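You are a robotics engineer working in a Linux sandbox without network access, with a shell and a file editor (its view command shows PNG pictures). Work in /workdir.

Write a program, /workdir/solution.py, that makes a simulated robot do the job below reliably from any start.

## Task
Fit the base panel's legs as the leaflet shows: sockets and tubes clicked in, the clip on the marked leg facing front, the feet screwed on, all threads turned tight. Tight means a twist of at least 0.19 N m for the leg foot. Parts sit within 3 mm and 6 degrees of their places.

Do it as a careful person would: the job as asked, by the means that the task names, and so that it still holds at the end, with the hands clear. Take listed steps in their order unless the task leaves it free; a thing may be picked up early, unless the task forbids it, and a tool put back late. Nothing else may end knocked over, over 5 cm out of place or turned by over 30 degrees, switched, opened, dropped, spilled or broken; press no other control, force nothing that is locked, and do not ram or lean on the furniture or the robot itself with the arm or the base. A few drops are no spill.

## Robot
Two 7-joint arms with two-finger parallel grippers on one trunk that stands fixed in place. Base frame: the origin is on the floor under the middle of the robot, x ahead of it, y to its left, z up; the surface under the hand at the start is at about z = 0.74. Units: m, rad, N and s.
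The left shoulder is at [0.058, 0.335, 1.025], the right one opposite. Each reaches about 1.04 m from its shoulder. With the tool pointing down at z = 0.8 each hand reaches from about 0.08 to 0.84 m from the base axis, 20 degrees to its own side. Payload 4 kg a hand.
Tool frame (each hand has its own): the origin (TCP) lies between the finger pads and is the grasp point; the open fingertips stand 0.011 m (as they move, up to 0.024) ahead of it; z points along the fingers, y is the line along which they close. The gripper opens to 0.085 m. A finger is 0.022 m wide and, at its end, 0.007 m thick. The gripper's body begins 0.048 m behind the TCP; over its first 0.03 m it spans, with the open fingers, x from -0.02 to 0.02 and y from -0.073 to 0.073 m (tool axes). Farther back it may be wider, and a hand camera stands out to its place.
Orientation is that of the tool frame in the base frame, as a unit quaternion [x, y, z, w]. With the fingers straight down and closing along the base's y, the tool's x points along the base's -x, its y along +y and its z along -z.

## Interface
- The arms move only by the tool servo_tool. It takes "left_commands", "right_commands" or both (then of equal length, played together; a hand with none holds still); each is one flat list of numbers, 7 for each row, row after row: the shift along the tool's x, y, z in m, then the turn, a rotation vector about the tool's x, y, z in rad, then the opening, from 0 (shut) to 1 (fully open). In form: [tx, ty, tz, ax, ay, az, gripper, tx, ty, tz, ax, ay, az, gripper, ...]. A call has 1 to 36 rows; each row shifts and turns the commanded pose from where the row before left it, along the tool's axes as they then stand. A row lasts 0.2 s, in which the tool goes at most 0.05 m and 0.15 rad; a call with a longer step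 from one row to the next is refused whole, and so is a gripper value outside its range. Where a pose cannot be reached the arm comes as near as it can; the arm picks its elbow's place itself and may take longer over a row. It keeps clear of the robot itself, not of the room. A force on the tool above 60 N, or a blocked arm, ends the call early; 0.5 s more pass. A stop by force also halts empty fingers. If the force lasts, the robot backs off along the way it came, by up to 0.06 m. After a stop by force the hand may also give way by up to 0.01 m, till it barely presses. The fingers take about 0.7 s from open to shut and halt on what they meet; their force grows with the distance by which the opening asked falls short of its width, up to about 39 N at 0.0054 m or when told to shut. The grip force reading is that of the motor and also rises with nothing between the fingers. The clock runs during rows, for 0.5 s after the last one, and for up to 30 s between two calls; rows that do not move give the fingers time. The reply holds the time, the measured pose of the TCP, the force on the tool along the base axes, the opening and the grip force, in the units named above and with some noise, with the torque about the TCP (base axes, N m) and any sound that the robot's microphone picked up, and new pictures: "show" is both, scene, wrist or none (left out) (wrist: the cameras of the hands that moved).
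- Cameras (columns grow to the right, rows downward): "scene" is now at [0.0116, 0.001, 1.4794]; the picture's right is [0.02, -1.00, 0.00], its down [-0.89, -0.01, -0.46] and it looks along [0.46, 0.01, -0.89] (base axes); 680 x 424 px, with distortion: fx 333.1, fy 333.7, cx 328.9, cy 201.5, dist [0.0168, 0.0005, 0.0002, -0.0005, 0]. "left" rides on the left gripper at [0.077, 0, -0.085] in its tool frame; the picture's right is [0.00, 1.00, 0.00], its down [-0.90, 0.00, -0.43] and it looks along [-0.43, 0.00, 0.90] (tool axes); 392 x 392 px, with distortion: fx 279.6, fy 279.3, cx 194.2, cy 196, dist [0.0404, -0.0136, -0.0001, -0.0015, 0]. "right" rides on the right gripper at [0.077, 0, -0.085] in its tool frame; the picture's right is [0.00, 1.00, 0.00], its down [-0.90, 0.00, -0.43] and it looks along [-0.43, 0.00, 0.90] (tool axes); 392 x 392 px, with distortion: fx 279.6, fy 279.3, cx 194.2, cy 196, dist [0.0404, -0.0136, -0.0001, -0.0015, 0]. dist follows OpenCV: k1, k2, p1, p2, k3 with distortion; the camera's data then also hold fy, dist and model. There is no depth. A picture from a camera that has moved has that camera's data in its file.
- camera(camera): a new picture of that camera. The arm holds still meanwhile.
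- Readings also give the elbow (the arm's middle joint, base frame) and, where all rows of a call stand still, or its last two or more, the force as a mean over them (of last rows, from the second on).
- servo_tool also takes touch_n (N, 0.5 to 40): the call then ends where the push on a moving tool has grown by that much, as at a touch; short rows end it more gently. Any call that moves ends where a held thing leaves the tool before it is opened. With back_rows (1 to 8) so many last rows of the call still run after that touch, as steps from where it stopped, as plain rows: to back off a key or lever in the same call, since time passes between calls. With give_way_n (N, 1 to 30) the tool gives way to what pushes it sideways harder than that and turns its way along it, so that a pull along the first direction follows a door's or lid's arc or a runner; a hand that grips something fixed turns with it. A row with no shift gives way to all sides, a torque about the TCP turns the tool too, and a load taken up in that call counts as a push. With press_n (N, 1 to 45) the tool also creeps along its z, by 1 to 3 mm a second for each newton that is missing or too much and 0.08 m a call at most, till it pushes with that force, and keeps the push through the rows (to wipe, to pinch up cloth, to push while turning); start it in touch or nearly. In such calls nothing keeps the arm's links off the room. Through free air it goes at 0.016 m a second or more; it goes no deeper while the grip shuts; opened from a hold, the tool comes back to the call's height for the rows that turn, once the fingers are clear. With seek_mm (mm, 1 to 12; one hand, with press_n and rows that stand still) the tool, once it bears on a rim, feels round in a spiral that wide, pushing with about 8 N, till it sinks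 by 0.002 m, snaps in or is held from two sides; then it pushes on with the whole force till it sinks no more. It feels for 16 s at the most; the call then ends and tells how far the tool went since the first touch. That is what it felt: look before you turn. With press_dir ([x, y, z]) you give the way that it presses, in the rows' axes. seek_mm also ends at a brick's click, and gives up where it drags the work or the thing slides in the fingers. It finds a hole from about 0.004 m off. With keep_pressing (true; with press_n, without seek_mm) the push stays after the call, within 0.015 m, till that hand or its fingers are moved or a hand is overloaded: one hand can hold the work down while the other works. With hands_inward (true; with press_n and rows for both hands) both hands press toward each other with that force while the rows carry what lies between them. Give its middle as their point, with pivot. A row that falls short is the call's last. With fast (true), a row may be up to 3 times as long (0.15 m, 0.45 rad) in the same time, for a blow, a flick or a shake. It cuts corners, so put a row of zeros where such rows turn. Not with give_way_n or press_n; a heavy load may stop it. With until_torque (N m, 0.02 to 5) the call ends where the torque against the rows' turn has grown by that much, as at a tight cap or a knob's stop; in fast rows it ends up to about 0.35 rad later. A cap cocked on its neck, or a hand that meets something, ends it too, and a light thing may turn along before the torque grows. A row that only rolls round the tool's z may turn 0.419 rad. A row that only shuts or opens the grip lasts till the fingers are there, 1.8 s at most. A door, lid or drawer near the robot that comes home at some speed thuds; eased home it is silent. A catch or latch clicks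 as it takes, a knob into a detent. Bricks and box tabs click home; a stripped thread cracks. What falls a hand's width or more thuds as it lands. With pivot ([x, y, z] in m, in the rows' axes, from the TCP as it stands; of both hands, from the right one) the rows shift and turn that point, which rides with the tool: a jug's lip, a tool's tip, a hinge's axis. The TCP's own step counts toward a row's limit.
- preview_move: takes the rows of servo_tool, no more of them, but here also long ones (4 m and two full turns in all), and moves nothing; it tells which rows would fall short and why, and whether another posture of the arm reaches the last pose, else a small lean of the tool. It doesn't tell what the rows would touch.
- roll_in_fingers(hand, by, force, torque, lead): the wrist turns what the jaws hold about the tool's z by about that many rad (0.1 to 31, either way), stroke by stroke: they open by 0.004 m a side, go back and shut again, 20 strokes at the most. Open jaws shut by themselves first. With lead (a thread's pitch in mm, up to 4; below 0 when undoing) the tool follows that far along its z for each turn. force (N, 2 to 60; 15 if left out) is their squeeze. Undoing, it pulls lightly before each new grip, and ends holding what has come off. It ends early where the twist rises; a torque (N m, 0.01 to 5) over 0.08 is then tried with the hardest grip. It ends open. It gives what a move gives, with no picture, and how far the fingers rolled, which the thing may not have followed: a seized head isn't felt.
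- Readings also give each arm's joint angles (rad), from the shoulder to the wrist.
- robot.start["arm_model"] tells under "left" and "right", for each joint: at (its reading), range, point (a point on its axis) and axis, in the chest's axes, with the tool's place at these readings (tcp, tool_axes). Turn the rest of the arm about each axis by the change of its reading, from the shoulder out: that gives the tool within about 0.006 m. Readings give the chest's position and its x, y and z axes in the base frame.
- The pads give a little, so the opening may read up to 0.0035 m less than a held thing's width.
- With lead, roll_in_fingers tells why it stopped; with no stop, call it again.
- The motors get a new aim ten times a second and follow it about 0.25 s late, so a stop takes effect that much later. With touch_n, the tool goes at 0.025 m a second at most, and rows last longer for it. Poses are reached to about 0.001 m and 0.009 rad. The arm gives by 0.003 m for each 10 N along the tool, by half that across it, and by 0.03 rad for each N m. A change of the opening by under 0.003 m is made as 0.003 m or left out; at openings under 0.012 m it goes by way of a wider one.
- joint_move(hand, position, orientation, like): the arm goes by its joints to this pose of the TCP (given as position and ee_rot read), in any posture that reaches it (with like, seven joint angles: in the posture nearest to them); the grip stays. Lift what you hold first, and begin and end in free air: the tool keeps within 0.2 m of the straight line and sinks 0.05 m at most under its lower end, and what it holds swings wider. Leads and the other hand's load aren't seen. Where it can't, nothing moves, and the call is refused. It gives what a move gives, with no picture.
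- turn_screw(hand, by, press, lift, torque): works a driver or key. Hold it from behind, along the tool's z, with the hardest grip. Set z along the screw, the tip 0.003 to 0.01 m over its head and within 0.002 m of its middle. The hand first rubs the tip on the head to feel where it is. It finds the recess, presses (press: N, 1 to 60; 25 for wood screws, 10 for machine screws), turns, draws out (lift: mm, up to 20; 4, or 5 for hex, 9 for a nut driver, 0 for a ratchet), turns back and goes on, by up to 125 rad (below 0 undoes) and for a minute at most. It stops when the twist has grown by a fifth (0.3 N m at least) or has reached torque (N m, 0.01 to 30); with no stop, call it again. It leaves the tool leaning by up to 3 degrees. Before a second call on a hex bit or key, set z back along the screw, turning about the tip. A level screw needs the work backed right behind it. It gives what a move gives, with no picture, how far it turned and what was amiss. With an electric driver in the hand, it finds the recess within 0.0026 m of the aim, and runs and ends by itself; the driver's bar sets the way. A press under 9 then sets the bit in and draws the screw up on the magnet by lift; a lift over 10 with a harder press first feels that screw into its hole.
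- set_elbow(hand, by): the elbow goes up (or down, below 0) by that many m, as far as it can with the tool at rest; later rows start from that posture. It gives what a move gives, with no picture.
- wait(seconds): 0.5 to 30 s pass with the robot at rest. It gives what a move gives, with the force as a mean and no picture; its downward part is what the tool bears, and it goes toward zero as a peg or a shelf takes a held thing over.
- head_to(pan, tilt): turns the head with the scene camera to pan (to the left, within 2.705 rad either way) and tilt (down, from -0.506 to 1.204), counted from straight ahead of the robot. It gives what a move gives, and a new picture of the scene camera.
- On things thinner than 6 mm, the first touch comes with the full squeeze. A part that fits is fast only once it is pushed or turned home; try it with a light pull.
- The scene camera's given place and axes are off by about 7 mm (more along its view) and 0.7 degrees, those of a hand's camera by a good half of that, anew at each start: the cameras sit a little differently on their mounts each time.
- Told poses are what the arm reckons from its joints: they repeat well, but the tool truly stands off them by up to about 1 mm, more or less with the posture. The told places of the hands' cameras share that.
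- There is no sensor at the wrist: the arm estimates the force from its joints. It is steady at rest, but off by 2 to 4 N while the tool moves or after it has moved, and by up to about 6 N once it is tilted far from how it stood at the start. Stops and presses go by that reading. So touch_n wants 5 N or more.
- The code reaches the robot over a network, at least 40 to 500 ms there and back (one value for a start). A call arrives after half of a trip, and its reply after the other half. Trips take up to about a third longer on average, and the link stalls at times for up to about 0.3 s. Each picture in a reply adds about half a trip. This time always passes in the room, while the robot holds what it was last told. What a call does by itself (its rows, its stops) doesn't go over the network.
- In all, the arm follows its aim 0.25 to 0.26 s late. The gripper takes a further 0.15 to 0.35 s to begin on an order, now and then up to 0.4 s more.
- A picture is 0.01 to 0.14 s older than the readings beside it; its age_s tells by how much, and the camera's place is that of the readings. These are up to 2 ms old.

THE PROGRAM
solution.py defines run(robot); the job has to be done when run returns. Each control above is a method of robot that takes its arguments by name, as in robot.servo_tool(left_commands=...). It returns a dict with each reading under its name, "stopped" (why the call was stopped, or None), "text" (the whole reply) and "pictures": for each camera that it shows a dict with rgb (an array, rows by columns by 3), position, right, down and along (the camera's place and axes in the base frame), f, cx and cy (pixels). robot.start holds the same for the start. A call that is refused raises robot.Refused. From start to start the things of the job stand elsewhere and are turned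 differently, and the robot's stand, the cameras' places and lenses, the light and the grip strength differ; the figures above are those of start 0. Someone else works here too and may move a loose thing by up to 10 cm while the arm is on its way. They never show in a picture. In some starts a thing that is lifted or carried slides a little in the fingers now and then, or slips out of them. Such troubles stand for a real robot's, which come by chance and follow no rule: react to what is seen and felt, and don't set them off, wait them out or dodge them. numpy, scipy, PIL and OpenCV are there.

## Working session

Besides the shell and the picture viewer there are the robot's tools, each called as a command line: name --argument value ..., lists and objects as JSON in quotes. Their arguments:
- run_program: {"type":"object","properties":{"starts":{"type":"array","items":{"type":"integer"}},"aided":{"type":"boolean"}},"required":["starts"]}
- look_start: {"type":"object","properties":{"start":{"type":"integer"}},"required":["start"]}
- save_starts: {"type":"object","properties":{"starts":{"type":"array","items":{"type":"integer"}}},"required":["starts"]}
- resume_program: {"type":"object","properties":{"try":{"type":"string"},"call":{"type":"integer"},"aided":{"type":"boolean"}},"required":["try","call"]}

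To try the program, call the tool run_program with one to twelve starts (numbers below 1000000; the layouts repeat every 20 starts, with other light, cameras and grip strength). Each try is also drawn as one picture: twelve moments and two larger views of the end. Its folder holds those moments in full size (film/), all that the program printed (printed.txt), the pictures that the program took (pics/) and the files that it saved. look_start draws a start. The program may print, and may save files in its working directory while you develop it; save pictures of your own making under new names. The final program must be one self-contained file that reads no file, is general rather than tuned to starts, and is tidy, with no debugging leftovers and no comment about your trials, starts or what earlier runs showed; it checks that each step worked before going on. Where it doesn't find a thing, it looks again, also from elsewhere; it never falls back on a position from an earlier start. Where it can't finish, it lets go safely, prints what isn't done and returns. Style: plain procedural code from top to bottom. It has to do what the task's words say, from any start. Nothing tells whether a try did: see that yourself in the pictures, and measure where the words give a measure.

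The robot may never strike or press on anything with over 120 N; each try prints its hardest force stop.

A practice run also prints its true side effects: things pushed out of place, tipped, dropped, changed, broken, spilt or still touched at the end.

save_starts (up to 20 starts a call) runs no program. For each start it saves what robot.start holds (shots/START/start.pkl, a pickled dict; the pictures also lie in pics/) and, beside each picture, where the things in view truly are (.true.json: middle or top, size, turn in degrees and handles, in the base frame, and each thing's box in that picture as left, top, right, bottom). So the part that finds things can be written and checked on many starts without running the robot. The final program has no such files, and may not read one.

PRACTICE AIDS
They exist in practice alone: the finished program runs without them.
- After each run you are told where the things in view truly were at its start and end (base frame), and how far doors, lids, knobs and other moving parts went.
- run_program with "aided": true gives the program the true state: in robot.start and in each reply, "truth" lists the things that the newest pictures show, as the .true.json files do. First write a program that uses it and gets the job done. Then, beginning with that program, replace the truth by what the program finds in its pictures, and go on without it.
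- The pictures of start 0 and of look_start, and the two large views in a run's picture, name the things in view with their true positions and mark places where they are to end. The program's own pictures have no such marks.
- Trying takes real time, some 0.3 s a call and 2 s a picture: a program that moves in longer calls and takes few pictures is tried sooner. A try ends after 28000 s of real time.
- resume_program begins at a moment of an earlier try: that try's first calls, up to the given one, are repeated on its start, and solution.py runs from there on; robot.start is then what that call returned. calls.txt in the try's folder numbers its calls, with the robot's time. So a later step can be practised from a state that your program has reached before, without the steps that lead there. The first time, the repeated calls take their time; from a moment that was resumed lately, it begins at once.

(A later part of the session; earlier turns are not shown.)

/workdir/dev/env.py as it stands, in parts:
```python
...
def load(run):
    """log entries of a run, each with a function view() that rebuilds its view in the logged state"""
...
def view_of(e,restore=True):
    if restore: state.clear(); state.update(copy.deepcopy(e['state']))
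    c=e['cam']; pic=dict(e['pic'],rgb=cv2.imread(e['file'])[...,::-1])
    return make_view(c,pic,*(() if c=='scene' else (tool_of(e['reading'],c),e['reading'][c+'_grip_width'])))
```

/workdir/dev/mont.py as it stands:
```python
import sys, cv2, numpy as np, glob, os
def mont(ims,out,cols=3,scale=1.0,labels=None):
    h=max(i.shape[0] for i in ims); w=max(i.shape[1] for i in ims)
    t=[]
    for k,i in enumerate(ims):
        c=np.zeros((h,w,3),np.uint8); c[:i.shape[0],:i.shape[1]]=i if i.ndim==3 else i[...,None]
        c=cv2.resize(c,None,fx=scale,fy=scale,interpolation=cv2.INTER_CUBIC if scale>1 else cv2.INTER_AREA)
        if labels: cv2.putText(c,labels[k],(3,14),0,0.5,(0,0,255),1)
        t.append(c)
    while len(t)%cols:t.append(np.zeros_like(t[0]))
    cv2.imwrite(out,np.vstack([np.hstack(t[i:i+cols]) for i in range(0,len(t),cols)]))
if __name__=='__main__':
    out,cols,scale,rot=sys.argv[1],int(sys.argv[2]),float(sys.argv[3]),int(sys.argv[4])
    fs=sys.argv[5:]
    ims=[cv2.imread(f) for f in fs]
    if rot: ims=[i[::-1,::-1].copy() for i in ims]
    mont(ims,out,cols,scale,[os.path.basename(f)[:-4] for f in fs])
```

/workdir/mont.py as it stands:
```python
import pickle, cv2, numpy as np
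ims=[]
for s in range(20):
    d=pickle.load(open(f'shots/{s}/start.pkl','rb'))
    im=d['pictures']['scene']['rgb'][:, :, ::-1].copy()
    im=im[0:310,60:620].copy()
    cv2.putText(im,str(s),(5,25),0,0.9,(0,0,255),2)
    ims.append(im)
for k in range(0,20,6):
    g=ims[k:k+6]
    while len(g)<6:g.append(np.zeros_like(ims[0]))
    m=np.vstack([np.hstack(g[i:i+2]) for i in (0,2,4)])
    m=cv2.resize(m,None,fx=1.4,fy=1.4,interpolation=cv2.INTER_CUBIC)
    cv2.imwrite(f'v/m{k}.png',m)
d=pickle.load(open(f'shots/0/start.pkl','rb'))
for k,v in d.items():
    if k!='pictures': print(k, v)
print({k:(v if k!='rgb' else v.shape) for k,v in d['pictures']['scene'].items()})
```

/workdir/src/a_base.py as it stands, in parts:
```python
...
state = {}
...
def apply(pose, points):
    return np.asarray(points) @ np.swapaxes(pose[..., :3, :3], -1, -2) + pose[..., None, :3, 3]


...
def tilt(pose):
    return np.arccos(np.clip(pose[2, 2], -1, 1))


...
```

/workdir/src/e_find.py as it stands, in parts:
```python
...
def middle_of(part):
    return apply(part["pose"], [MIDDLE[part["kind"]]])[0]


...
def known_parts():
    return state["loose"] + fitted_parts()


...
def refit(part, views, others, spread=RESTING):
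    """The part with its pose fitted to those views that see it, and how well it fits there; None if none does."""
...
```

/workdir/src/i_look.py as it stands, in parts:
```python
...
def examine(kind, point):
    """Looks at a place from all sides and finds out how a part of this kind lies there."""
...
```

```bash
cd /workdir && cat src/g_plan.py src/b_shapes.py src/a_base.py
```

```text
# ---------------------------------------------------------------- choosing grasps

# Where the pads take a part: the point between them in the part's frame, how far behind the fingertips
# it lies, the part's width there, the turns of the grasp round its axis in degrees, and a cost.
# A makeshift hold serves to move the part, but not to fit it.
MAKESHIFT = 3
ANY_TURN, SQUARE_TURNS = range(0, 360, 15), range(0, 360, 90)
HOLDS = {
    "socket": [((0, 0, 0.0185), 0.012, 0.042, SQUARE_TURNS, 0), ((0, 0, 0.022), 0.012, 0.042, SQUARE_TURNS, 0.2),
               ((0, 0, 0.02), 0.006, 0.042, SQUARE_TURNS, 0.6), ((0, 0, 0.002), 0.01, 0.056, SQUARE_TURNS, MAKESHIFT)],
    "tube": [((0, 0, 0.064), 0.019, 0.033, ANY_TURN, 0), ((0, 0, 0.078), 0.019, 0.033, ANY_TURN, 0.1),
             ((0, 0, 0.064), 0.007, 0.033, ANY_TURN, 0.3), ((0, 0, 0.048), 0.007, 0.033, ANY_TURN, 0.6),
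             ((0, 0, 0.08), 0.007, 0.033, ANY_TURN, 0.6), ((0, 0, 0.022), 0.007, 0.032, ANY_TURN, MAKESHIFT)],
    "clip": [((0, -0.0097, 0.014), 0.009, 0.0605, (0, 180), 0),
             ((0, -0.038, 0.014), 0.009, 0.044, (90, 270), MAKESHIFT)],
    "foot": [((0, 0, 0.0455), 0.016, 0.058, ANY_TURN, 0), ((0, 0, 0.0455), 0.009, 0.058, ANY_TURN, 0.3),
             ((0, 0, 0.028), 0.007, 0.035, ANY_TURN, MAKESHIFT)],
}
SPARE_OPENING = 0.014
MOUTH_HEIGHT = {"socket": 0.01, "tube": 0.023, "clip": 0.077, "foot": 0.022}
CLIP_DROP = 0.016
HOVER = 0.025
APPROACH = 0.07
AWKWARD, DETOUR = 4.5, 2.0


def upright_roll(part):
    """The part's pose, with a round part rolled about its axis so that its y axis lies level."""
    pose = part["pose"]
    if part["kind"] in ("tube", "foot") and 0.05 < tilt(pose) < np.pi - 0.05:
        return pose @ spin(np.arctan2(pose[2, 1], pose[2, 0]))
    return pose


def grasps(part, hands, others, spare=SPARE_OPENING):
    """Ways to take the part: the hand, the part's pose in the tool's frame, its width there and a cost.

    Where there is no room for the fingers, they come less widely opened.
    """
    pose, things, found = upright_roll(part), obstacles(others), []
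    for point, depth, width, turns, cost in HOLDS[part["kind"]]:
        rolls, leans, _ = np.radians(block(turns, range(-180, 180, 6), (0,))).T
        tools = pose @ shift(*point) @ spin(rolls) @ frame(DOWN) @ pitch(-leans) @ shift(z=depth - fingertip(width))
        tools = tools[(tools[:, 2, 2] < -0.45) & (np.abs(tools[:, 2, 1]) < 0.25 + 0.2 * (part["kind"] == "socket"))]
        for hand in hands:
            costs = cost + np.maximum(strain(hand, tools), strain(hand, shift(z=APPROACH) @ tools))
            ways, costs = tools[np.isfinite(costs)], costs[np.isfinite(costs)]
            if not len(ways):
                continue
            balls = hand_balls(width + spare)
            descent = np.array([shift(z=rise) @ ways for rise in (0, 0.015, 0.03, 0.05, APPROACH)])
            costs += burden(clearance(balls, descent, things[1:]).min(axis=0), 0.012, 0.002)
            costs += 0.2 * burden(np.minimum(clearance(balls, descent, part_obstacles(part)).min(axis=0),
                                             clearance(hand_balls(width), ways, things[:1])), 0.003, 0.0015)
            costs += slant(ways) ** 2 + 4 * np.abs(ways[:, 2, 1])
            found += [dict(hand=hand, tool=way, grip=inv(way) @ pose, width=width, spare=spare, cost=total,
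                           fits=cost < MAKESHIFT) for way, total in zip(ways, costs) if np.isfinite(total)]
    if not found and spare == SPARE_OPENING:
        return grasps(part, hands, others, spare / 2)
    return sorted(found, key=lambda grasp: grasp["cost"])


def placing_costs(hand, tools, width, rise, things):
    """The cost of bringing the tool down to each of these poses from that far above, and of letting go there."""
    costs = np.maximum(strain(hand, tools), strain(hand, shift(z=rise) @ tools))
    ok = np.isfinite(costs)
    if ok.any():
        descent = np.array([shift(z=share * rise) @ tools[ok] for share in (0, 0.5, 1)])
        costs[ok] += burden(clearance(hand_balls(width + SPARE_OPENING), descent, things).min(axis=0), 0.02, 0.004)
    return costs


def fittings(kind, leg, grasp):
    """The turns of the part about its leg in which this grasp can fit it, with their costs."""
    turns = np.radians(np.arange(0, 360, {"socket": 180, "clip": 360}.get(kind, 15)))
    seats = seat(kind, leg) @ shift(z=CLIP_DROP * (kind == "clip")) @ spin(turns)
    tools = seats @ inv(grasp["grip"])
    things = obstacles([part for part in known_parts() if part.get("leg") != leg])[2:]
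    costs = placing_costs(grasp["hand"], tools, grasp["width"], MOUTH_HEIGHT[kind] + HOVER, things)
    body = hand_balls(grasp["width"])
    costs += burden(clearance(body[body[:, 2] < -0.05], tools, [panel_box()]), 0.02, 0.008)
    eyes = apply(tools, [LENS])[:, 0]
    beyond = seats[:, :3, 3] + unit((seats[:, :3, 3] - eyes) * (1, 1, 0)) * 0.07
    costs += 0.4 * np.array([not covers(panel_box(), point) for point in beyond])
    return turns, costs + 3 * slant(tools) ** 2


def free_spots(hand, others):
    """Level places with room around them, on the table or on the panel, the handiest first."""
    spots = block(np.arange(0.28, 0.7, 0.03), np.arange(-0.48, 0.49, 0.03), (0,))
    spots[:, 2] = [supports(spot)[0] for spot in spots]
    rings = np.vstack([disc(radius, 0.01)[::2] for radius in (0.01, 0.04, 0.07)])
    free = clearance(np.c_[rings, np.full(len(rings), 0.006)], frame(pos=spots), obstacles(others)) > 0.002
    level = [all(covers(state["top"], edge) and covers(panel_box(), edge) == covers(panel_box(), spot)
                 for edge in spot + disc(0.07, 0)[::6]) for spot in spots]
    spots = spots[free & level]
    if not len(spots):
        raise Setback("there is no free place on the table")
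    return spots[np.argsort(norm(spots[:, :2] - (0.42, 0.2 * SIDE[hand]), axis=1))][:40:4]


def regrasp_costs(kind, grasp, poses, things):
    """The cost of taking the part up again from each of these poses, with the hand leaning halfway toward its axis."""
    fingers = -unit(1.1 * UP + poses[:, :3, 2])
    across = unit(np.cross((poses @ inv(grasp["grip"]))[:, :3, 1], fingers))
    points = apply(poses, [HOLDS[kind][0][0]])[:, 0]
    tools = frame(np.stack([across, np.cross(fingers, across), fingers], axis=-1), points)
    return np.minimum(*(placing_costs(grasp["hand"], way, grasp["width"], APPROACH, things)
                        for way in (tools, tools @ spin(np.pi))))


def restings(kind, grasp, spots, others):
    """The poses in which this grasp can put the part down, with costs that favour an easy next grasp.

    As a last resort the part is let go as it hangs in the hand; where the fingers reach below it, it falls a little.
    """
    rests = [(settle(kind, DOWN @ grasp["grip"][:3, :3], np.zeros(3), 0), 2 * MAKESHIFT)]
    for roll, lean, _, _ in RESTS[kind]:
        rest = settle(kind, Rotation.from_euler("xy", (roll, lean), degrees=True).as_matrix(), np.zeros(3), 0)
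        rolled = rest @ spin(np.radians(np.arange(0, 360, {"socket": 180, "clip": 360}.get(kind, 5))))
        tools = rolled @ inv(grasp["grip"])
        best = np.argmin(tools[:, 2, 2] + 3 * np.abs(tools[:, 2, 1]))
        if tools[best, 2, 2] < -0.4:
            rests.append((rolled[best], 0))
    balls, turns, poses, costs = hand_balls(grasp["width"]), spin(np.radians(np.arange(0, 360, 30))), [], []
    for rest, cost in rests:
        fall = max(0.002 - (apply(rest @ inv(grasp["grip"]), balls[:, :3])[:, 2] - balls[:, 3]).min(), 0)
        poses += [shift(*spot + fall * UP) @ turned @ rest for spot in spots for turned in turns]
        costs += [cost + 2 * tilt(rest) + 400 * fall] * (len(spots) * len(turns))
    poses, things = np.array(poses), obstacles(others)[2:]
    tools = poses @ inv(grasp["grip"])
    costs = np.array(costs) + slant(tools) ** 2 + placing_costs(grasp["hand"], tools, grasp["width"], APPROACH, things)
    costs += burden(clearance(balls, tools, [panel_box()]), 0.002, 0.001)
    return poses, costs + np.minimum(regrasp_costs(kind, grasp, poses, things), 3)


def choose_grasp(part, legs, hands, near=None):
    """The cheapest grasp with which the part can go straight to one of these legs, or None.

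    Where there is none, or only an awkward one, the grasp is for putting the part down in a better way, and
    has no leg. A grasp near a given tool pose is preferred, and one near a grasp that has failed is avoided.
    """
    kind, others = part["kind"], [other for other in known_parts() if other is not part]
    options = grasps(part, hands, others)
    for grasp in options:
        grasp["cost"] += 0.6 * (grasp["hand"] != state["hand"])
        grasp["cost"] += 0 if near is None else np.dot((20, 2), apart(near, grasp["tool"]))
        grasp["cost"] += 1.5 * sum(np.dot((30, 1.5), apart(failed, grasp["tool"])) < 1 for failed in state["failed"])
    options.sort(key=lambda grasp: grasp["cost"])
    best = dict(total=np.inf)
    for grasp in options:
        lean = slant(grasp["grip"])
        if grasp["fits"] and lean < 1.65 and grasp["cost"] + 3 * lean ** 2 < best["total"]:
            for leg in legs:
                total = grasp["cost"] + fittings(kind, leg, grasp)[1].min()
                best = dict(grasp, leg=leg, total=total) if total < best["total"] else best
    if best["total"] > AWKWARD:
        spots, tried = {hand: free_spots(hand, others) for hand in hands}, set()
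        hopes = [DETOUR + grasp["cost"] + min(slant(grasp["grip"]) ** 2, np.pi) for grasp in options]
        for hope, grasp in sorted(zip(hopes, options), key=lambda pair: pair[0]):
            way = (grasp["hand"], *grasp["grip"][:3, 2:].round(3).ravel())
            if hope < best["total"] and way not in tried and len(tried) < 80:
                tried.add(way)
                total = DETOUR + grasp["cost"] + restings(kind, grasp, spots[grasp["hand"]], others)[1].min()
                best = dict(grasp, leg=None, total=total) if total < best["total"] else best
    return best if np.isfinite(best["total"]) else None
# ---------------------------------------------------------------- the things

PANEL_HALF = np.array([0.182, 0.14])
PANEL_THICKNESS = 0.018
LEGS = [np.array([x, y, 0.0]) for y in (0.09, -0.09) for x in (-0.135, 0.135)]
PEG_X = 0.016
ARROW = np.array([[-0.022, -0.11, 0], [0.022, -0.11, 0], [0, -0.134, 0]])
LABEL = block((-0.055, 0.055), (-0.01, 0.05), (0,))
PANEL_RIM = np.array([p for p in block(np.linspace(-1, 1, 9), np.linspace(-1, 1, 7), (0,)) if np.abs(p).max() == 1])

RIB = np.vstack([block((-half, half), (-0.001, 0.001), (z,)) for half, z in ((0.0335, 0.004), (0.021, 0.017))])
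PEGS = [lathe((0.0047, -0.01), (0.0047, 0)) + (x, 0, 0) for x in (-PEG_X, PEG_X)]

# Each part as convex solids.
SOLIDS = {
    "socket": [block((-0.028, 0.028), (-0.028, 0.028), (0, 0.0038)), lathe((0.021, 0.004), (0.021, 0.027)),
               apply(spin(np.pi / 4), RIB), apply(spin(-np.pi / 4), RIB)] + PEGS,
    "tube": [lathe((0.015, 0), (0.0161, 0.001), (0.0161, 0.099), (0.015, 0.1))],
    "clip": [lathe((0.0206, 0), (0.0206, 0.018)), block((-0.007, 0.007), (-0.037, -0.019), (0, 0.018)),
             block((-0.022, 0.022), (-0.0399, -0.0362), (0, 0.022))],
    "foot": [lathe((0.009, 0.0005), (0.0103, 0.003), (0.0103, 0.022)), lathe((0.0175, 0.022), (0.0175, 0.042)),
             lathe((0.017, 0.041), (0.029, 0.0438), (0.029, 0.047), (0.0285, 0.048))],
}
CLIP_BORE = 0.017
MIDDLE = {"socket": (0, 0, 0.011), "tube": (0, 0, 0.05), "clip": (0, -0.008, 0.01), "foot": (0, 0, 0.03)}
SEAT_HEIGHT = {"socket": 0.0, "tube": 0.005, "clip": 0.028, "foot": 0.083}
ENTRY_HEIGHT = {"socket": 0.002, "tube": 0.002, "clip": 0.0, "foot": 0.016}  # over the seat, till it is made fast
THREAD_LEAD = 0.004 / (2 * np.pi)
COUNT = {"socket": 4, "tube": 4, "clip": 1, "foot": 4}

# The ways a part comes to rest: its roll and pitch, the headings that look different (degrees), and
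# how readily that way is believed.
RESTS = {
    "socket": [(0, 0, range(0, 90, 10), 1), (180, 0, range(0, 90, 15), 0.85),
               (105, 0, range(0, 360, 20), 0.85), (22, 0, range(0, 360, 20), 0.85)],
    "tube": [(0, 0, [0], 1), (0, 90, range(0, 180, 12), 1)],
    "clip": [(0, 0, range(0, 360, 15), 1)],
    "foot": [(0, 0, [0], 1), (0, 180, [0], 0.9), (0, 67, range(0, 360, 20), 1)],
}

BOARD_HALF = 0.078
BOARD_PITCH = 0.085
BOARD_HOLES = block((-0.5, 0.5), (-0.5, 0.5), (0,)) * BOARD_PITCH
LEAFLET_FACE = np.array([[x, y, z] for x, z in ((-0.0965, 0), (0, 0.265)) for y in (-0.21, 0.21)])


def faces_of(kind, pose=np.eye(4)):
    """What outlines a part in a picture: pairs of a picture layer and the solids that stand out in it."""
    if kind != "clip":
        return [("black", SOLIDS[kind])]
    pick = np.max if pose[2, 2] > 0 else np.min
    tops = [solid[solid[:, 2] == pick(solid[:, 2])] for solid in SOLIDS["clip"]]
    return [("white", tops), ("not white", [disc(CLIP_BORE, tops[0][0, 2])])]


def panel_faces():
    holes = [disc(0.005, 0, leg[0] + x, leg[1]) for leg in LEGS for x in (-PEG_X, PEG_X)]
    return [("white", [PANEL_RIM * np.r_[PANEL_HALF, 0]]), ("white", [LABEL]), ("not white", [ARROW]), ("black", holes)]


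def fingertip(width):
    """How far the fingertips stand ahead of the grasp point at this opening."""
    return np.interp(width, (0, 0.033, 0.042, 0.058, 0.072, 0.085), (0.024, 0.023, 0.022, 0.019, 0.0155, 0.011))


def finger_solids(width):
    y, z = width / 2, fingertip(width)
    pad = block((-0.011, 0.011), (y, y + 0.0075), (z - 0.0375, z))
    link = np.vstack([block((-0.008, 0.008), (y + 0.004, y + 0.009), (z - 0.006,)),
                      block((-0.0135, 0.0135), (y, y + 0.015), (z - 0.035,)),
                      block((-0.02, 0.02), (y - 0.004, y + 0.016), (z - 0.05,))])
    knuckle = np.vstack([block((-0.02, 0.02), (y, y + 0.016), (z - 0.04,)),
                         block((-0.02, 0.02), (0.012, y + 0.025), (-0.06,))])
    return [solid * (1, side, 1) for solid in (pad, link, knuckle) for side in (1, -1)]


"""Fits the legs of a base panel: sockets, tubes, clip and feet, in the leaflet's order.

Every part has its own frame, with the origin at the end that goes in first and z along its axis,
pointing up once the part is fitted. Poses are 4 x 4 matrices in the base frame, lengths are in m.
"""
import itertools
from contextlib import suppress
from functools import partial

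import cv2
import numpy as np
from numpy.lib.stride_tricks import sliding_window_view
from numpy.linalg import inv, norm
from scipy.ndimage import gaussian_filter1d, map_coordinates
from scipy.spatial.transform import Rotation

SIDE = {"left": 1, "right": -1}
UP = np.array([0.0, 0.0, 1.0])
DOWN = np.diag([-1.0, 1.0, -1.0])

# All that the program knows of the robot and the table; run() fills it.
state = {}


class Setback(Exception):
    """A step has not worked; the job goes on after a new look at the table."""


# ---------------------------------------------------------------- geometry

def unit(vector):
    vector = np.asarray(vector, float)
    return vector / np.maximum(norm(vector, axis=-1, keepdims=True), 1e-12)


def turn(vector):
    return Rotation.from_rotvec(vector).as_matrix()


def rotvec(matrix):
    return Rotation.from_matrix(matrix).as_rotvec()


def frame(rot=np.eye(3), pos=(0, 0, 0)):
    rot, pos = np.asarray(rot, float), np.asarray(pos, float)
    pose = np.zeros(np.broadcast_shapes(rot.shape[:-2], pos.shape[:-1]) + (4, 4))
    pose[..., :3, :3], pose[..., :3, 3], pose[..., 3, 3] = rot, pos, 1
    return pose


def shift(x=0.0, y=0.0, z=0.0):
    return frame(pos=(x, y, z))


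def spin(angle):
    return frame(turn(np.multiply.outer(angle, UP)))


def pitch(angle):
    return frame(turn(np.multiply.outer(angle, [0.0, 1.0, 0.0])))


def apply(pose, points):
    return np.asarray(points) @ np.swapaxes(pose[..., :3, :3], -1, -2) + pose[..., None, :3, 3]


def nudge(pose, step, centre):
    """The pose shifted by step[:3] and turned about the centre by step[3:]."""
    rot = cv2.Rodrigues(np.array(step[3:], float))[0]
    return frame(rot, centre + step[:3] - rot @ centre) @ pose


def heading(pose):
    return np.arctan2(pose[1, 0], pose[0, 0])


def tilt(pose):
    return np.arccos(np.clip(pose[2, 2], -1, 1))


def slant(tools):
    """How far the fingers point away from straight down."""
    return np.arccos(np.clip(-tools[..., 2, 2], -1, 1))


def apart(first, second):
    """The distance and the angle between two poses."""
    step = inv(first) @ second
    return norm(step[..., :3, 3], axis=-1), norm(rotvec(step[..., :3, :3]), axis=-1)


def wrap(angle, period=2 * np.pi):
    return (angle + period / 2) % period - period / 2


def disc(radius, z, x=0.0, y=0.0):
    angle = np.linspace(0, 2 * np.pi, 48, endpoint=False)
    return np.c_[x + radius * np.cos(angle), y + radius * np.sin(angle), np.full(48, z)]


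def lathe(*profile):
    return np.vstack([disc(radius, z) for radius, z in profile])


def block(xs, ys, zs):
    return np.array(list(itertools.product(xs, ys, zs)), float)
```

```bash
cd /workdir && cat src/h_move.py; cat dev/drop.py; cat dev/debug.py
```

```text
# ---------------------------------------------------------------- moving; one hand works while the other is parked

# Stations high over the table for the left hand: x, y, the twist in degrees, and the arm's posture there.
READY = (0.42, 0.32, 70, [-0.39, 0.66, -1.0, 1.43, 0.56, 1.35, 1.3])
PARKED = (0.27, 0.62, 120, [-1.3, 0.1, -0.4, 1.75, 0.0, 1.3, 1.7])
SAFE_HEIGHT = 1.08


def call(control, **arguments):
    robot = state["robot"]
    try:
        reply = getattr(robot, control)(**arguments)
    except robot.Refused as refusal:
        raise Setback(f"{control} was refused ({refusal})") from None
    state["reading"].update(reply)
    state["clicked"] |= "heard: snap" in reply["text"]
    held = state["held"]
    if held and ("left the tool" in (reply.get("stopped") or "")
                 or state["reading"][held["hand"] + "_grip_width"] < held["width"] - 0.015):
        state.update(held=None, aim=tool_pose() if state["hand"] else None)
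        raise Setback(f"the {held['kind']} has slipped out of the fingers")
    return reply


def reading(name):
    return np.asarray(state["reading"][f"{state['hand']}_{name}"])


def tool_pose():
    return frame(Rotation.from_quat(reading("ee_rot")).as_matrix(), reading("position"))


def balls_now():
    return hand_balls(state["held"]["width"] if state["held"] else state["opening"], state["held"])


def aim_after(asked, stopped):
    """The pose that the next rows start from. Friction leaves the measured orientation off it by a little."""
    tool = tool_pose()
    lag = rotvec(asked[:3, :3].T @ tool[:3, :3])
    reset = norm(lag) > 0.02 or "measured one" in (stopped or "")
    return frame(asked[:3, :3] @ turn(lag * (1 if reset else 0.15)), tool[:3, 3])


def play(poses, **options):
    """Leads the tool through the poses, a row each. Returns why it stopped early, or None."""
    for first in range(0, len(poses), 36):
        chain = np.concatenate([[state["aim"]], poses[first:first + 36]])
        steps = inv(chain[:-1]) @ chain[1:]
        rows = np.c_[steps[:, :3, 3], rotvec(steps[:, :3, :3]), np.full(len(steps), state["opening"] / FULL_OPENING)]
        stopped = call("servo_tool", **{state["hand"] + "_commands": rows.ravel().tolist()}, **options)["stopped"]
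        state["aim"] = aim_after(chain[-1], stopped)
        if stopped:
            return stopped
    return None


def set_grip(width):
    state["opening"] = min(width, FULL_OPENING)
    play([state["aim"]])


def slide(goal, step=0.025, **options):
    """Moves the tool straight to the goal and lets it come to rest. Returns why it stopped early, or None."""
    return play(np.concatenate([glide(state["aim"], goal, step=step), [goal]]), **options)


def lift(height, step=0.025):
    slide(within_reach(state["hand"], np.array([shift(z=height) @ state["aim"]]))[0], step)


def go(goal):
    """Takes the tool to the goal through free air."""
    for _ in range(3):
        route = find_route(state["hand"], state["aim"], goal, reading("joint angles")[6], balls_now())
        if route is None:
            raise Setback("there is no free way for the hand")
        legs = zip([state["aim"], *route], [*route, goal])
        if "force" in (play(np.concatenate([glide(start, end, step=0.048) for start, end in legs])) or ""):
            raise Setback("the hand has bumped into something")
        distance, angle = apart(goal, tool_pose())
        if distance < 0.006 and angle < 0.03:
            return
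    raise Setback("the hand has fallen short of its goal")


def easiest(tools, costs, balls):
    """The cheapest of these tool poses among those that are in reach and in free air."""
    costs = costs + strain(state["hand"], tools) + burden(clearance(balls, tools, obstacles()), 0.03, 0.008)
    if not np.isfinite(costs.min()):
        raise Setback("the hand has no room there")
    return tools[costs.argmin()]


def station_pose(station):
    (x, y, twist, _), side = station, SIDE[state["hand"]]
    return shift(x, y * side, SAFE_HEIGHT) @ spin(np.radians(twist) * side) @ frame(DOWN)


def swing_to(station):
    """Takes the arm to a station by its joints, which also sets its elbow right."""
    tool = station_pose(station)
    call("joint_move", hand=state["hand"], position=tool[:3, 3].tolist(),
         orientation=Rotation.from_matrix(tool[:3, :3]).as_quat().tolist(), like=station[3])
    state["aim"] = aim_after(tool, None)


def withdraw():
    """Takes the working hand up and away from the things on the table."""
    try:
        go(station_pose(READY))
    except Setback:
        lift(max(SAFE_HEIGHT - state["aim"][2, 3], 0))


def park():
    """Takes the working hand, if there is one, out of the way to the robot's side."""
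    if state["hand"]:
        withdraw()
        swing_to(PARKED)
        state["hand"] = None


def use_hand(hand):
    """Makes this the working hand; unless it holds a part, it opens as it moves."""
    if hand != state["hand"]:
        park()
        state["hand"] = hand
        swing_to(READY)
    elif reading("joint angles")[1] < 0:
        withdraw()
        swing_to(READY)
    if not state["held"]:
        state["opening"] = FULL_OPENING
# practice only: lets parts fall on purpose while they are carried
_rng = np.random.default_rng(int(_tm.time() * 1000) % 100000)
_play0 = play
_DROP = dict(socket=0.3, tube=0.3, clip=0.6, foot=0.3); _cnt = {}
def play(poses, **o):
    h, st = state['held'], _stack()
    if h and 'go' in st and ('hover' in st or 'put_down' in st) and len(poses) > 4 and 'empty_hand' not in st and _cnt.get((h['kind'], len(state['fitted'])), 0) < 2 and _rng.random() < _DROP[h['kind']]:
        _cnt[h['kind'], len(state['fitted'])] = _cnt.get((h['kind'], len(state['fitted'])), 0) + 1
        poses = poses[:36]; k = int(_rng.integers(0, max(len(poses) - 3, 1)))
        poses = poses[:k + 5]
        chain = np.concatenate([[state['aim']], poses]); steps = inv(chain[:-1]) @ chain[1:]
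        g = np.zeros(len(steps)); g[k:] = min((h['width'] + 0.012) / FULL_OPENING, 1)
        state['held'] = None
        r = call('servo_tool', **{state['hand'] + '_commands': np.c_[steps[:, :3, 3], rotvec(steps[:, :3, :3]), g].ravel().tolist()})
        state['aim'] = aim_after(chain[-1], r['stopped']); state['opening'] = g[-1] * FULL_OPENING
        _p('DROP', h['kind'], (poses[min(k + 1, len(poses) - 1)] @ h['grip'])[:3, 3].round(3))
        raise Setback('dropped ' + h['kind'])
    return _play0(poses, **o)


# ================================================================ development logging (not part of the final program)
import pickle as _pk, copy as _cp, time as _tm, base64 as _b64, zlib as _zl, traceback as _tb, sys as _sys
np.set_printoptions(precision=4, suppress=True, linewidth=170)
_D = dict(n=0, log=[], snaps={}, truth=None, out=[])
def _p(*a):
    _D['out'].append(f"{_D['n']:4d} {state['reading'].get('time',0):6.1f} " + ' '.join(str(x) for x in a))
def _snap(): return _cp.deepcopy({k: v for k, v in state.items() if k not in ('robot', 'reading')})
def _stack():
    return [f.name for f in _tb.extract_stack() if not f.name.startswith(('_', '<')) and f.name in globals() and f.name not in ('call', 'run')]
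_call = call
def call(control, **a):
    _D['n'] += 1
    r = _call(control, **a)
    st = _stack()
    if r.get('truth') is not None and control == 'camera': _D['truth'] = r['truth']
    if control == 'camera':
        c = a['camera']
        _D['log'].append(dict(n=_D['n'], stack=st, cam=c, pic={k: v for k, v in r['pictures'][c].items() if k != 'rgb'}, truth=r.get('truth'), state=_snap(),
                              reading={k: v for k, v in state['reading'].items() if k.startswith(('left_', 'right_', 'time'))}))
    elif state['hand']:
        extra = [l for l in r['text'].split('\n') if not l.startswith(('left_', 'right_', 'chest', 'head', 'time', 'left joints', 'right joints'))]
        opt = {k: v for k, v in a.items() if k in ('touch_n', 'press_n', 'seek_mm', 'until_torque')}
        if extra or opt or 'screw_home' in st or 'press' in st:
            _p('  ', '/'.join(st[-3:-1]), opt, 'p', reading('position'), 'F', reading('ft_force'), 'M', reading('moment'), 'w', reading('grip_width'), 'j7', reading('joint angles')[6], [e[:400] for e in extra])
    return r
def _near(kind, pos):
    c = [t for t in (_D['truth'] or []) if t['name'].endswith(kind)]
    return min(c, key=lambda t: norm(t['centre'] - pos)) if c else None
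_REF = {'socket': (0, 0, 0.009), 'tube': (0, 0, 0.05), 'clip': (0, -0.0098, 0.011), 'foot': (0, 0, 0.024)}
def _err(kind, pose, axes=np.eye(3)):
    c = apply(pose, [_REF[kind]])[0]; t = _near(kind, c)
    if t is None: return ''
    return f"err {(axes.T @ (c - t['centre']) * 1e3).round(1)} tilt {np.degrees(tilt(pose)):.1f}/{t['tilt']}" + (f" yaw {np.degrees(wrap(heading(pose) - np.radians(t['yaw']), np.pi * (1 + (kind == 'clip')))):.1f}" if kind in ('socket', 'clip') else '')
def _wrap(name, before=None, after=None):
    f = globals()[name]
    def _w(*a, **k):
        x = before(*a, **k) if before else None
        try: r = f(*a, **k)
        except Setback as e:
            _p('!!', name, e); raise
        if after: after(x, r, *a, **k)
        return r
    globals()[name] = _w
def _fn(kind):
    _D['snaps'][_D['n']] = _snap(); _p('=====', kind, 'loose', ''.join(p['kind'][0] for p in state['loose']), f'cpu {_tm.process_time():.0f}'); _save()
_wrap('fit_next', _fn)
_wrap('take', lambda part, legs, g: _p('take', g['hand'], middle_of(part), f"tilt {np.degrees(tilt(part['pose'])):.0f} leg {g['leg']} cost {g['total']:.1f}"))
_wrap('locate', None, lambda x, r, part, views: _p('locate', len(views), f"merit {r['merit']:.2f}", _err(r['kind'], r['pose']), 'n', len(state['loose'])))
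_wrap('close_on', None, lambda x, r, kind, g: _p('grip', f"slant {np.degrees(slant(g['tool'])):.0f} lean {np.degrees(slant(g['grip'])):.0f} w {reading('grip_width')} f {reading('grip_force')}", (tool_pose() - g['tool'])[:3, 3] * 1e3))
def _sg(x, r, view):
    h = state['held']; d = (h['grip'] @ inv(x))
    _p('see_grip d', ((h['grip'] - x)[:3, 3] * 1e3).round(1), np.degrees(rotvec(d[:3, :3])).round(1), _err(h['kind'], view['tool'] @ h['grip'], view['tool'][:3, :3]))
_wrap('see_grip', lambda view: state['held']['grip'].copy(), _sg)
def _tp(x, r, view):
    t = _near('panel', x[:3, 3]); P = state['panel']
    _p('panel d', ((P - x)[:2, 3] * 1e3).round(1), f'{np.degrees(wrap(heading(P) - heading(x))):.1f}', *(('err', ((P[:2, 3] - t['centre'][:2]) * 1e3).round(1), f"{np.degrees(wrap(heading(P) - np.radians(t['yaw']))):.1f}") if t else ()))
_wrap('track_panel', lambda view: state['panel'].copy(), _tp)
_wrap('see_seat', None, lambda x, r, view, kind, leg: _p('seat', leg, ((r - seat(kind, leg))[:2, 3] * 1e3).round(1), r[:3, 3]))
def _si(leg, twist, feel_round): _D['snaps'][_D['n']] = _snap(); _p('set_in', leg, f'{np.degrees(twist):.0f}')
_wrap('set_in', _si, lambda x, r, leg, twist, feel_round: _p('set_in ->', r, f"h {height_over(seat(state['held']['kind'], leg)) * 1e3:.1f}"))
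def _go(x, r, goal):
    q = reading('joint angles'); m = posture(state['hand'], goal); s = SIDE[state['hand']]
    if _D['n'] - x > 2 or abs(wrap(q[6] - m[3])) > 0.5: _p('go calls', _D['n'] - x, 'q', q, 'model', np.round(m, 2))
def _pl(x, r, poses, **o):
    e = inv(poses[-1]) @ tool_pose(); st = _stack()
    if not o and (norm(e[:3, 3]) > 0.0025 or norm(rotvec(e[:3, :3])) > 0.02) and 'press' not in st:
        _p('  off', '/'.join(st[-2:]), len(poses), (e[:3, 3] * 1e3).round(1), rotvec(e[:3, :3]).round(3), 'q0', x, 'q', reading('joint angles'), 'model', np.round(posture(state['hand'], poses[-1]), 2), poses[-1][:3, 3].round(3), poses[-1][:3, 2].round(2))
_wrap('play', lambda poses, **o: reading('joint angles'), _pl)
_wrap('go', lambda goal: _D['n'], _go)
def _st(x, r, view, kind, leg):
    t = _near(kind, apply(seat(kind, leg), [_REF[kind]])[0]); P = _near('panel', state['panel'][:3, 3])
    _p('standing', kind, leg, view['name'], None if r is None else f"z {r[2, 3] * 1e3:.1f} yaw {np.degrees(heading(r)):.1f}", *(('true z', round(t['centre'][2], 4), 'yaw', np.round(np.degrees(wrap(np.radians(t['yaw'] - P['yaw']))), 1)) if t and P else ()))
_wrap('standing', None, _st)
_wrap('feels_tight', None, lambda x, r, idle: _p('feels_tight', r, f"idle {idle:.2f} M {reading('moment')[2]:.2f}", {k: round(v[2, 3] / THREAD_LEAD, 1) for k, v in state['fitted'].items() if v[2, 3]}))
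_wrap('hover', None, lambda x, r, leg, twist: _p('hover', f"slant {np.degrees(slant(state['aim'])):.0f}", ((tool_pose() @ state['held']['grip'])[:3, 3] - seat(state['held']['kind'], leg)[:3, 3]).round(3)))
_wrap('calibrate', None, lambda x, r, views: _p('calibrate', len(views), f'{r:.2f}', state['panel'][:3, 3]))
for _n in ('put_down', 'survey', 'grip_standing', 'make_fast', 'click_home', 'screw_home', 'look_at', 'back_off'):
    if _n in globals():
        _wrap(_n, None if _n == 'look_at' else (lambda *a, _n=_n, **k: (_D['snaps'].__setitem__(_D['n'], _snap()), _p(_n))))
def _save():
    open('trace.txt', 'w').write('\n'.join(_D['out']) + '\n')
    _pk.dump(dict(log=_D['log'], snaps=_D['snaps']), open('log.pkl', 'wb'))
_run = run
def run(robot):
    try:
        if 'RESUME' in globals():
            state.update(_pk.loads(_zl.decompress(_b64.b64decode(RESUME))), robot=robot, reading=dict(robot.start)); _D['n'] = RESUME_N
            if 'left_position' not in robot.start: call('wait', seconds=0.5)
            resumed()
        else: _run(robot)
    except Exception:
        _p(_tb.format_exc()); print(_tb.format_exc()[-900:])
    finally:
        _p('end', sorted(state['fitted']), f'cpu {_tm.process_time():.0f}'); _save()
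        print('fitted', len(state['fitted']), 't', state['reading']['time'], 'calls', _D['n'])
def _ex(x, r, kind, point):
    near = [p for p in state['loose'] if norm(middle_of(p) - point) < 0.07]
    t = _near(kind, point)
    _p('examine', kind, point.round(3), [(p['kind'], round(p['merit'], 2), _err(p['kind'], p['pose'])) for p in near], 'true', t and (np.round(t['centre'], 3), t['tilt']))
_wrap('examine', lambda kind, point: _D['snaps'].__setitem__(_D['n'], _snap()), _ex)
def _sv(x, r, kind, thorough):
    T = [t for t in (_D.get('scene') or []) if t['name'].endswith(kind) and not any(norm(np.array(t['centre']) - apply(p['pose'], [_REF[kind]])[0]) < 0.01 for p in fitted_parts())]
    _p('surveyed', kind, [(middle_of(p).round(3).tolist(), round(p['merit'], 2), round(np.degrees(tilt(p['pose'])))) for p in loose_parts(kind)], 'true', [(np.round(t['centre'], 3).tolist(), t['tilt']) for t in T])
_wrap('survey', None, _sv)
_wrap('look_over_table', None, lambda x, r: _D.__setitem__('scene', _D['truth']))
```

```bash
cd /workdir/dev && cat > t_exam.py <<'EOF'
import env
from env import *
# replays each examine() of a run on its logged views
_REF = {'socket': (0, 0, 0.009), 'tube': (0, 0, 0.05), 'clip': (0, -0.0098, 0.011), 'foot': (0, 0, 0.024)}
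import re
A=env.adopt; G=[]
def ad(g,v):
    G[:]=[refit(x,v,known_parts()) for x in g]; A(g,v)
env.adopt=ad
for run in sorted(glob.glob('/workdir/runs/'+sys.argv[1])):
    L=load(run.split('/')[-1]); lines=[l for l in open(run+'/trace.txt') if ' examine ' in l and '!!' not in l]
    for l in lines:
        m=re.match(r'\s*(\d+)\s+[\d.]+ examine (\w+) \[([^\]]*)\]',l); n=int(m[1]); kind=m[2]; point=np.array(m[3].split(),float)
        if kind not in sys.argv[2]: continue
        E=[e for e in L if e['n']<=n][-4:]; E=[e for e in E if 'examine' in e['stack']]
        V=[view_of(e) for e in E]
        T=min([t for e in E for t in e['truth'] if t['name'].endswith(kind)],key=lambda t:norm(t['centre']-point))
        env.use_hand=lambda h:None; env.looks_at=lambda x:V; t0=time.time()
        examine(kind,point)
        near=[p for p in state['loose'] if norm(middle_of(p)-point)<0.06]
        up=[max([g['merit'] for g in G if g and (g['pose'][2,2]>0)==u],default=0) for u in (True,False)]
        print(run[-7:],n,kind,len(V),'true tilt',T['tilt'],[(p['kind'],round(float(p['merit']),2),round(np.degrees(tilt(p['pose']))),((apply(p['pose'],[_REF[p['kind']]])[0]-T['centre'])*1e3).round(1).tolist()) for p in near],'up/down',np.round(up,2),f'{time.time()-t0:.1f}s',flush=True)
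EOF
export OPENBLAS_NUM_THREADS=1; (timeout 560 python t_exam.py '024_*' clip > /tmp/ex_clip.txt 2>&1 &) ; timeout 560 python t_exam.py '024_*' socket,tube,foot 2>&1 | cut -c1-200; cat /tmp/ex_clip.txt | cut -c1-200
```

```text
start40 60 socket 4 true tilt 0 [('socket', 0.82, 0, [-1.0, 1.3, -0.8])] up/down [0.82 0.  ] 4.8s
start40 149 socket 4 true tilt 0 [('socket', 0.84, 0, [0.3, 0.4, 0.6])] up/down [0.84 0.  ] 4.3s
start40 175 socket 4 true tilt 0 [('socket', 0.92, 0, [-1.9, -0.6, -0.5])] up/down [0.92 0.83] 4.4s
start40 184 socket 4 true tilt 0 [('socket', 0.82, 0, [-0.6, 0.6, -0.4])] up/down [0.82 0.  ] 4.7s
start40 237 socket 4 true tilt 0 [('socket', 0.78, 1, [-0.5, 0.6, -0.2])] up/down [0.78 0.  ] 4.4s
start40 316 tube 4 true tilt 90 [('tube', 0.85, 90, [-1.3, 0.9, -1.2])] up/down [0.85 0.85] 3.2s
start40 328 tube 4 true tilt 90 [('tube', 0.94, 90, [0.4, -0.3, 0.9])] up/down [0.94 0.94] 2.6s
start40 415 tube 4 true tilt 90 [('tube', 0.87, 90, [-1.7, 0.0, -1.7])] up/down [0.87 0.87] 2.9s
start40 427 tube 4 true tilt 90 [('tube', 0.93, 90, [0.6, -0.3, 0.8])] up/down [0.93 0.93] 2.5s
start40 453 tube 4 true tilt 90 [('tube', 0.94, 90, [0.6, -0.2, 0.7])] up/down [0.94 0.94] 2.4s
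start40 465 tube 4 true tilt 90 [('tube', 0.86, 89, [-1.6, -0.2, -1.9])] up/down [0.86 0.86] 2.5s
start40 518 tube 4 true tilt 90 [('tube', 0.94, 90, [0.5, -0.5, -0.2])] up/down [0.94 0.93] 2.7s
start40 611 tube 4 true tilt 0 [('tube', 0.88, 0, [-1.0, 1.2, -0.4])] up/down [0.88 0.87] 3.0s
start40 637 tube 4 true tilt 90 [('tube', 0.79, 90, [-0.9, 1.4, -1.0])] up/down [0.79 0.79] 3.8s
start40 996 foot 4 true tilt 66 [('foot', 0.8, 66, [0.1, 0.5, 0.8])] up/down [0.8  0.35] 3.6s
start40 1082 foot 4 true tilt 180 [('foot', 0.71, 179, [0.4, -0.6, 1.0])] up/down [0.   0.71] 4.0s
start40 1108 foot 4 true tilt 66 [('foot', 0.87, 66, [0.4, -0.7, 0.5])] up/down [0.87 0.36] 2.8s
start43 188 tube 4 true tilt 90 [('tube', 0.94, 90, [-0.5, -0.3, 0.4])] up/down [0.94 0.94] 2.8s
start43 197 tube 4 true tilt 0 [('tube', 0.88, 0, [-0.1, -0.1, 0.4])] up/down [0.88 0.88] 2.8s
start43 209 tube 4 true tilt 0 [('tube', 0.93, 180, [-0.3, 0.5, -0.4])] up/down [0.93 0.93] 6.2s
start43 234 tube 4 true tilt 90 [('tube', 0.84, 90, [-0.2, 0.1, -1.0])] up/down [0.84 0.84] 2.8s
start43 246 tube 4 true tilt 90 [('tube', 0.95, 90, [-0.5, -0.3, 0.5])] up/down [0.95 0.95] 2.9s
start43 255 tube 4 true tilt 0 [('tube', 0.88, 180, [-0.2, -0.2, 0.4])] up/down [0.88 0.88] 2.8s
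start43 343 tube 4 true tilt 90 [('tube', 0.87, 90, [-0.2, -0.2, -0.5])] up/down [0.87 0.87] 3.0s
start43 406 tube 4 true tilt 90 [('tube', 0.9, 90, [-0.0, -0.3, -0.3])] up/down [0.9 0.9] 3.1s
start43 432 tube 4 true tilt 88 [('tube', 0.83, 93, [0.3, 0.3, 0.5])] up/down [0.82 0.83] 4.2s
start43 617 foot 4 true tilt 0 [('foot', 0.89, 0, [-0.6, -0.0, 0.2])] up/down [0.89 0.  ] 3.0s
start43 626 foot 4 true tilt 66 [('foot', 0.85, 0, [-54.6, -5.3, 8.4]), ('foot', 0.75, 66, [-0.6, 0.5, 0.6])] up/down [0.75 0.  ] 3.3s
start43 704 foot 4 true tilt 66 [('foot', 0.73, 66, [0.4, 0.1, 0.5])] up/down [0.73 0.33] 4.3s
start43 720 foot 4 true tilt 66 [('foot', 0.72, 66, [0.2, 0.1, 0.6])] up/down [0.72 0.31] 4.5s
start43 729 foot 4 true tilt 0 [('foot', 0.8, 66, [53.6, 5.5, -7.7]), ('foot', 0.94, 0, [-0.7, -0.2, 0.2])] up/down [0.94 0.  ] 3.7s
start43 738 foot 4 true tilt 66 [('foot', 0.89, 0, [-54.5, -5.1, 8.4]), ('foot', 0.77, 66, [-0.5, 0.7, 0.7])] up/down [0.77 0.  ] 3.6s
start43 913 foot 4 true tilt 151 [('foot', 0.87, 151, [-0.3, -0.0, 1.4])] up/down [0.   0.87] 4.8s
start45 60 socket 4 true tilt 107 [('socket', 0.87, 107, [-0.2, 0.5, -0.5])] up/down [0.39 0.87] 3.8s
start45 86 socket 4 true tilt 0 [('socket', 0.97, 0, [0.8, 0.3, 0.3])] up/down [0.97 0.77] 3.5s
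start45 95 socket 4 true tilt 0 [('socket', 0.97, 0, [-0.1, -0.0, 0.4])] up/down [0.97 0.78] 4.0s
start45 104 socket 4 true tilt 107 [('socket', 0.86, 107, [-0.2, 0.5, -0.4])] up/down [0.39 0.86] 4.1s
start45 116 socket 4 true tilt 0 [('socket', 0.85, 0, [-1.0, 0.2, 1.5])] up/down [0.85 0.  ] 5.2s
start45 215 socket 4 true tilt 0 [('socket', 0.82, 0, [0.4, 0.6, 0.3])] up/down [0.82 0.  ] 4.0s
start45 250 socket 4 true tilt 0 [('socket', 0.87, 0, [-0.2, 0.4, 1.6])] up/down [0.87 0.  ] 4.6s
start45 262 socket 4 true tilt 107 [('socket', 0.87, 106, [-0.2, 0.6, -0.4])] up/down [0.4  0.87] 4.0s
start45 353 socket 4 true tilt 107 [('socket', 0.85, 107, [-0.5, 1.2, 0.6])] up/down [0.37 0.85] 4.7s
start45 375 socket 2 true tilt 22 [('socket', 0.9, 23, [-1.2, 0.7, 0.9])] up/down [0.9 0.5] 1.6s
start45 478 tube 4 true tilt 90 [('tube', 0.89, 90, [-0.4, 0.1, 0.9])] up/down [0.89 0.89] 2.8s
start45 499 tube 4 true tilt 90 [('tube', 0.9, 90, [-0.3, -0.1, 1.0])] up/down [0.89 0.9 ] 2.8s
start45 508 tube 4 true tilt 90 [('tube', 0.94, 90, [0.2, 0.7, 1.2])] up/down [0.94 0.94] 3.7s
start45 520 tube 4 true tilt 0 [('tube', 0.97, 180, [0.4, 0.5, 0.4])] up/down [0.97 0.97] 3.0s
start45 529 tube 4 true tilt 0 [('tube', 0.97, 180, [0.9, 0.1, 0.4])] up/down [0.97 0.97] 3.2s
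start45 582 tube 4 true tilt 90 [('tube', 0.96, 90, [-0.1, 0.7, 0.6])] up/down [0.96 0.96] 3.8s
start45 607 tube 4 true tilt 90 [('tube', 0.93, 90, [-0.5, 0.2, 0.6])] up/down [0.93 0.93] 3.4s
start48 146 tube 4 true tilt 90 [('tube', 0.91, 90, [-0.6, 0.3, 0.2])] up/down [0.91 0.91] 3.0s
start48 155 tube 4 true tilt 0 [('tube', 0.92, 0, [0.3, 0.1, 0.2])] up/down [0.92 0.91] 3.2s
start48 167 tube 4 true tilt 0 [('tube', 0.98, 180, [0.0, 1.1, 1.2])] up/down [0.98 0.98] 3.2s
start48 176 tube 4 true tilt 90 [('tube', 0.8, 90, [0.9, 1.3, -0.0])] up/down [0.8 0.8] 3.1s
start48 257 tube 4 true tilt 90 [('tube', 0.93, 90, [-0.4, 0.6, -0.7])] up/down [0.93 0.92] 3.1s
start48 278 tube 4 true tilt 90 [('tube', 0.94, 90, [-0.4, 0.2, 0.2])] up/down [0.94 0.94] 2.8s
start48 287 tube 4 true tilt 90 [('tube', 0.93, 90, [-0.3, 0.5, -0.7])] up/down [0.92 0.93] 3.0s
start48 540 foot 4 true tilt 66 [('foot', 0.88, 66, [-0.1, 1.2, 0.1])] up/down [0.88 0.  ] 3.4s
start51 60 socket 4 true tilt 0 [('socket', 0.87, 0, [-0.2, -0.6, 0.7])] up/down [0.87 0.  ] 4.3s
start51 96 socket 4 true tilt 0 [('socket', 0.92, 0, [-1.2, 0.3, -1.0])] up/down [0.92 0.  ] 7.4s
start51 105 socket 4 true tilt 0 [('socket', 0.92, 0, [-1.0, -0.4, -1.1])] up/down [0.92 0.  ] 8.3s
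start51 114 socket 4 true tilt 0 [('socket', 0.93, 0, [-0.7, 0.4, -1.0])] up/down [0.93 0.  ] 4.5s
start51 123 socket 4 true tilt 0 [('socket', 0.85, 0, [-0.9, 0.7, -0.4])] up/down [0.85 0.  ] 4.1s
start51 199 socket 4 true tilt 33 [('socket', 0.82, 34, [-0.4, 1.1, -0.1])] up/down [0.82 0.55] 11.6s
start51 268 socket 4 true tilt 0 [('socket', 0.93, 0, [-0.8, -0.1, -1.1])] up/down [0.93 0.  ] 7.5s
start51 297 socket 4 true tilt 35 [('socket', 0.73, 35, [-1.2, 0.9, -1.3])] up/down [0.73 0.54] 10.3s
start51 389 tube 4 true tilt 90 [('tube', 0.79, 90, [-1.0, 0.3, -0.3])] up/down [0.79 0.79] 3.6s
start51 462 tube 4 true tilt 0 [('tube', 0.92, 180, [-0.4, 0.1, 0.6])] up/down [0.92 0.92] 3.1s
start51 510 tube 4 true tilt 0 [('tube', 0.96, 180, [-0.5, -0.4, 0.4])] up/down [0.96 0.96] 6.7s
start51 626 foot 4 true tilt 66 [('foot', 0.83, 66, [0.1, -0.0, 0.9])] up/down [0.83 0.31] 3.3s
start51 635 foot 4 true tilt 0 [('foot', 0.83, 0, [-0.9, -0.1, 0.3])] up/down [0.83 0.  ] 3.4s
start51 644 foot 4 true tilt 0 [('foot', 0.92, 0, [-0.4, 0.3, 0.3])] up/down [0.92 0.  ] 3.6s
start51 839 foot 4 true tilt 0 [('foot', 0.87, 0, [-0.5, 0.2, 0.3])] up/down [0.87 0.  ] 3.9s
start51 865 foot 4 true tilt 66 [('foot', 0.85, 66, [-1.0, 0.3, 0.8])] up/down [0.85 0.  ] 3.4s
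start54 82 socket 4 true tilt 180 [('socket', 0.95, 180, [0.4, 0.5, -1.5])] up/down [0.   0.95] 3.8s
start54 129 socket 4 true tilt 0 [('socket', 0.83, 0, [0.6, -0.4, -0.1])] up/down [0.83 0.  ] 17.8s
start54 141 socket 4 true tilt 180 [('socket', 0.95, 180, [0.3, 0.4, -1.6])] up/down [0.   0.95] 3.7s
start54 176 socket 4 true tilt 22 [('socket', 0.9, 23, [-0.1, 0.0, -0.3])] up/down [0.9 0. ] 17.5s
start54 188 socket 4 true tilt 180 [('socket', 0.94, 180, [0.4, 0.5, -1.8])] up/down [0.   0.94] 3.5s
start54 270 socket 4 true tilt 107 [('socket', 0.81, 107, [0.0, 0.4, -1.0])] up/down [0.27 0.81] 18.9s
start54 296 socket 4 true tilt 107 [('socket', 0.84, 107, [0.5, 0.0, -1.3])] up/down [0.   0.84] 4.2s
Traceback (most recent call last):
  File "/workdir/dev/t_exam.py", line 17, in <module>
    T=min([t for e in E for t in e['truth'] if t['name'].endswith(kind)],key=lambda t:norm(t['centre']-point))
ValueError: min() iterable argument is empty
start40 724 clip 4 true tilt 0 [('clip', 0.93, 1, [-1.8, 0.5, 0.1])] up/down [0.93 0.84] 16.5s
start40 759 clip 4 true tilt 176 [('clip', 0.94, 176, [-0.2, 1.0, 0.1])] up/down [0.85 0.94] 13.4s
start40 810 clip 4 true tilt 176 [('clip', 0.95, 176, [-0.3, 1.3, 0.0])] up/down [0.86 0.95] 13.0s
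start40 834 clip 4 true tilt 176 [('clip', 0.95, 176, [-0.2, 1.3, 0.3])] up/down [0.86 0.95] 15.2s
start43 549 clip 4 true tilt 0 [('clip', 0.94, 0, [0.3, -0.5, -0.1])] up/down [0.94 0.87] 15.0s
start45 780 clip 4 true tilt 24 [('clip', 0.93, 24, [0.7, -0.2, 0.2])] up/down [0.93 0.8 ] 31.3s
start45 808 clip 4 true tilt 24 [('clip', 0.93, 24, [0.7, -0.2, 0.1])] up/down [0.93 0.8 ] 30.7s
start45 853 clip 4 true tilt 24 [('clip', 0.93, 24, [0.7, -0.3, 0.2])] up/down [0.93 0.81] 31.8s
start45 881 clip 4 true tilt 24 [('clip', 0.93, 24, [0.6, -0.3, -0.1])] up/down [0.93 0.8 ] 32.6s
start45 909 clip 4 true tilt 24 [('clip', 0.93, 24, [0.6, -0.2, 0.1])] up/down [0.93 0.83] 31.4s
start45 952 clip 4 true tilt 24 [('clip', 0.93, 24, [0.6, -0.4, 0.2])] up/down [0.93 0.83] 31.1s
start45 980 clip 4 true tilt 24 [('clip', 0.93, 24, [0.7, -0.1, -0.0])] up/down [0.93 0.8 ] 33.2s
start45 1006 clip 4 true tilt 24 [('clip', 0.93, 24, [0.7, -0.1, 0.1])] up/down [0.93 0.8 ] 32.6s
start45 1049 clip 4 true tilt 24 [('clip', 0.93, 24, [0.6, -0.2, 0.1])] up/down [0.93 0.8 ] 32.1s
```

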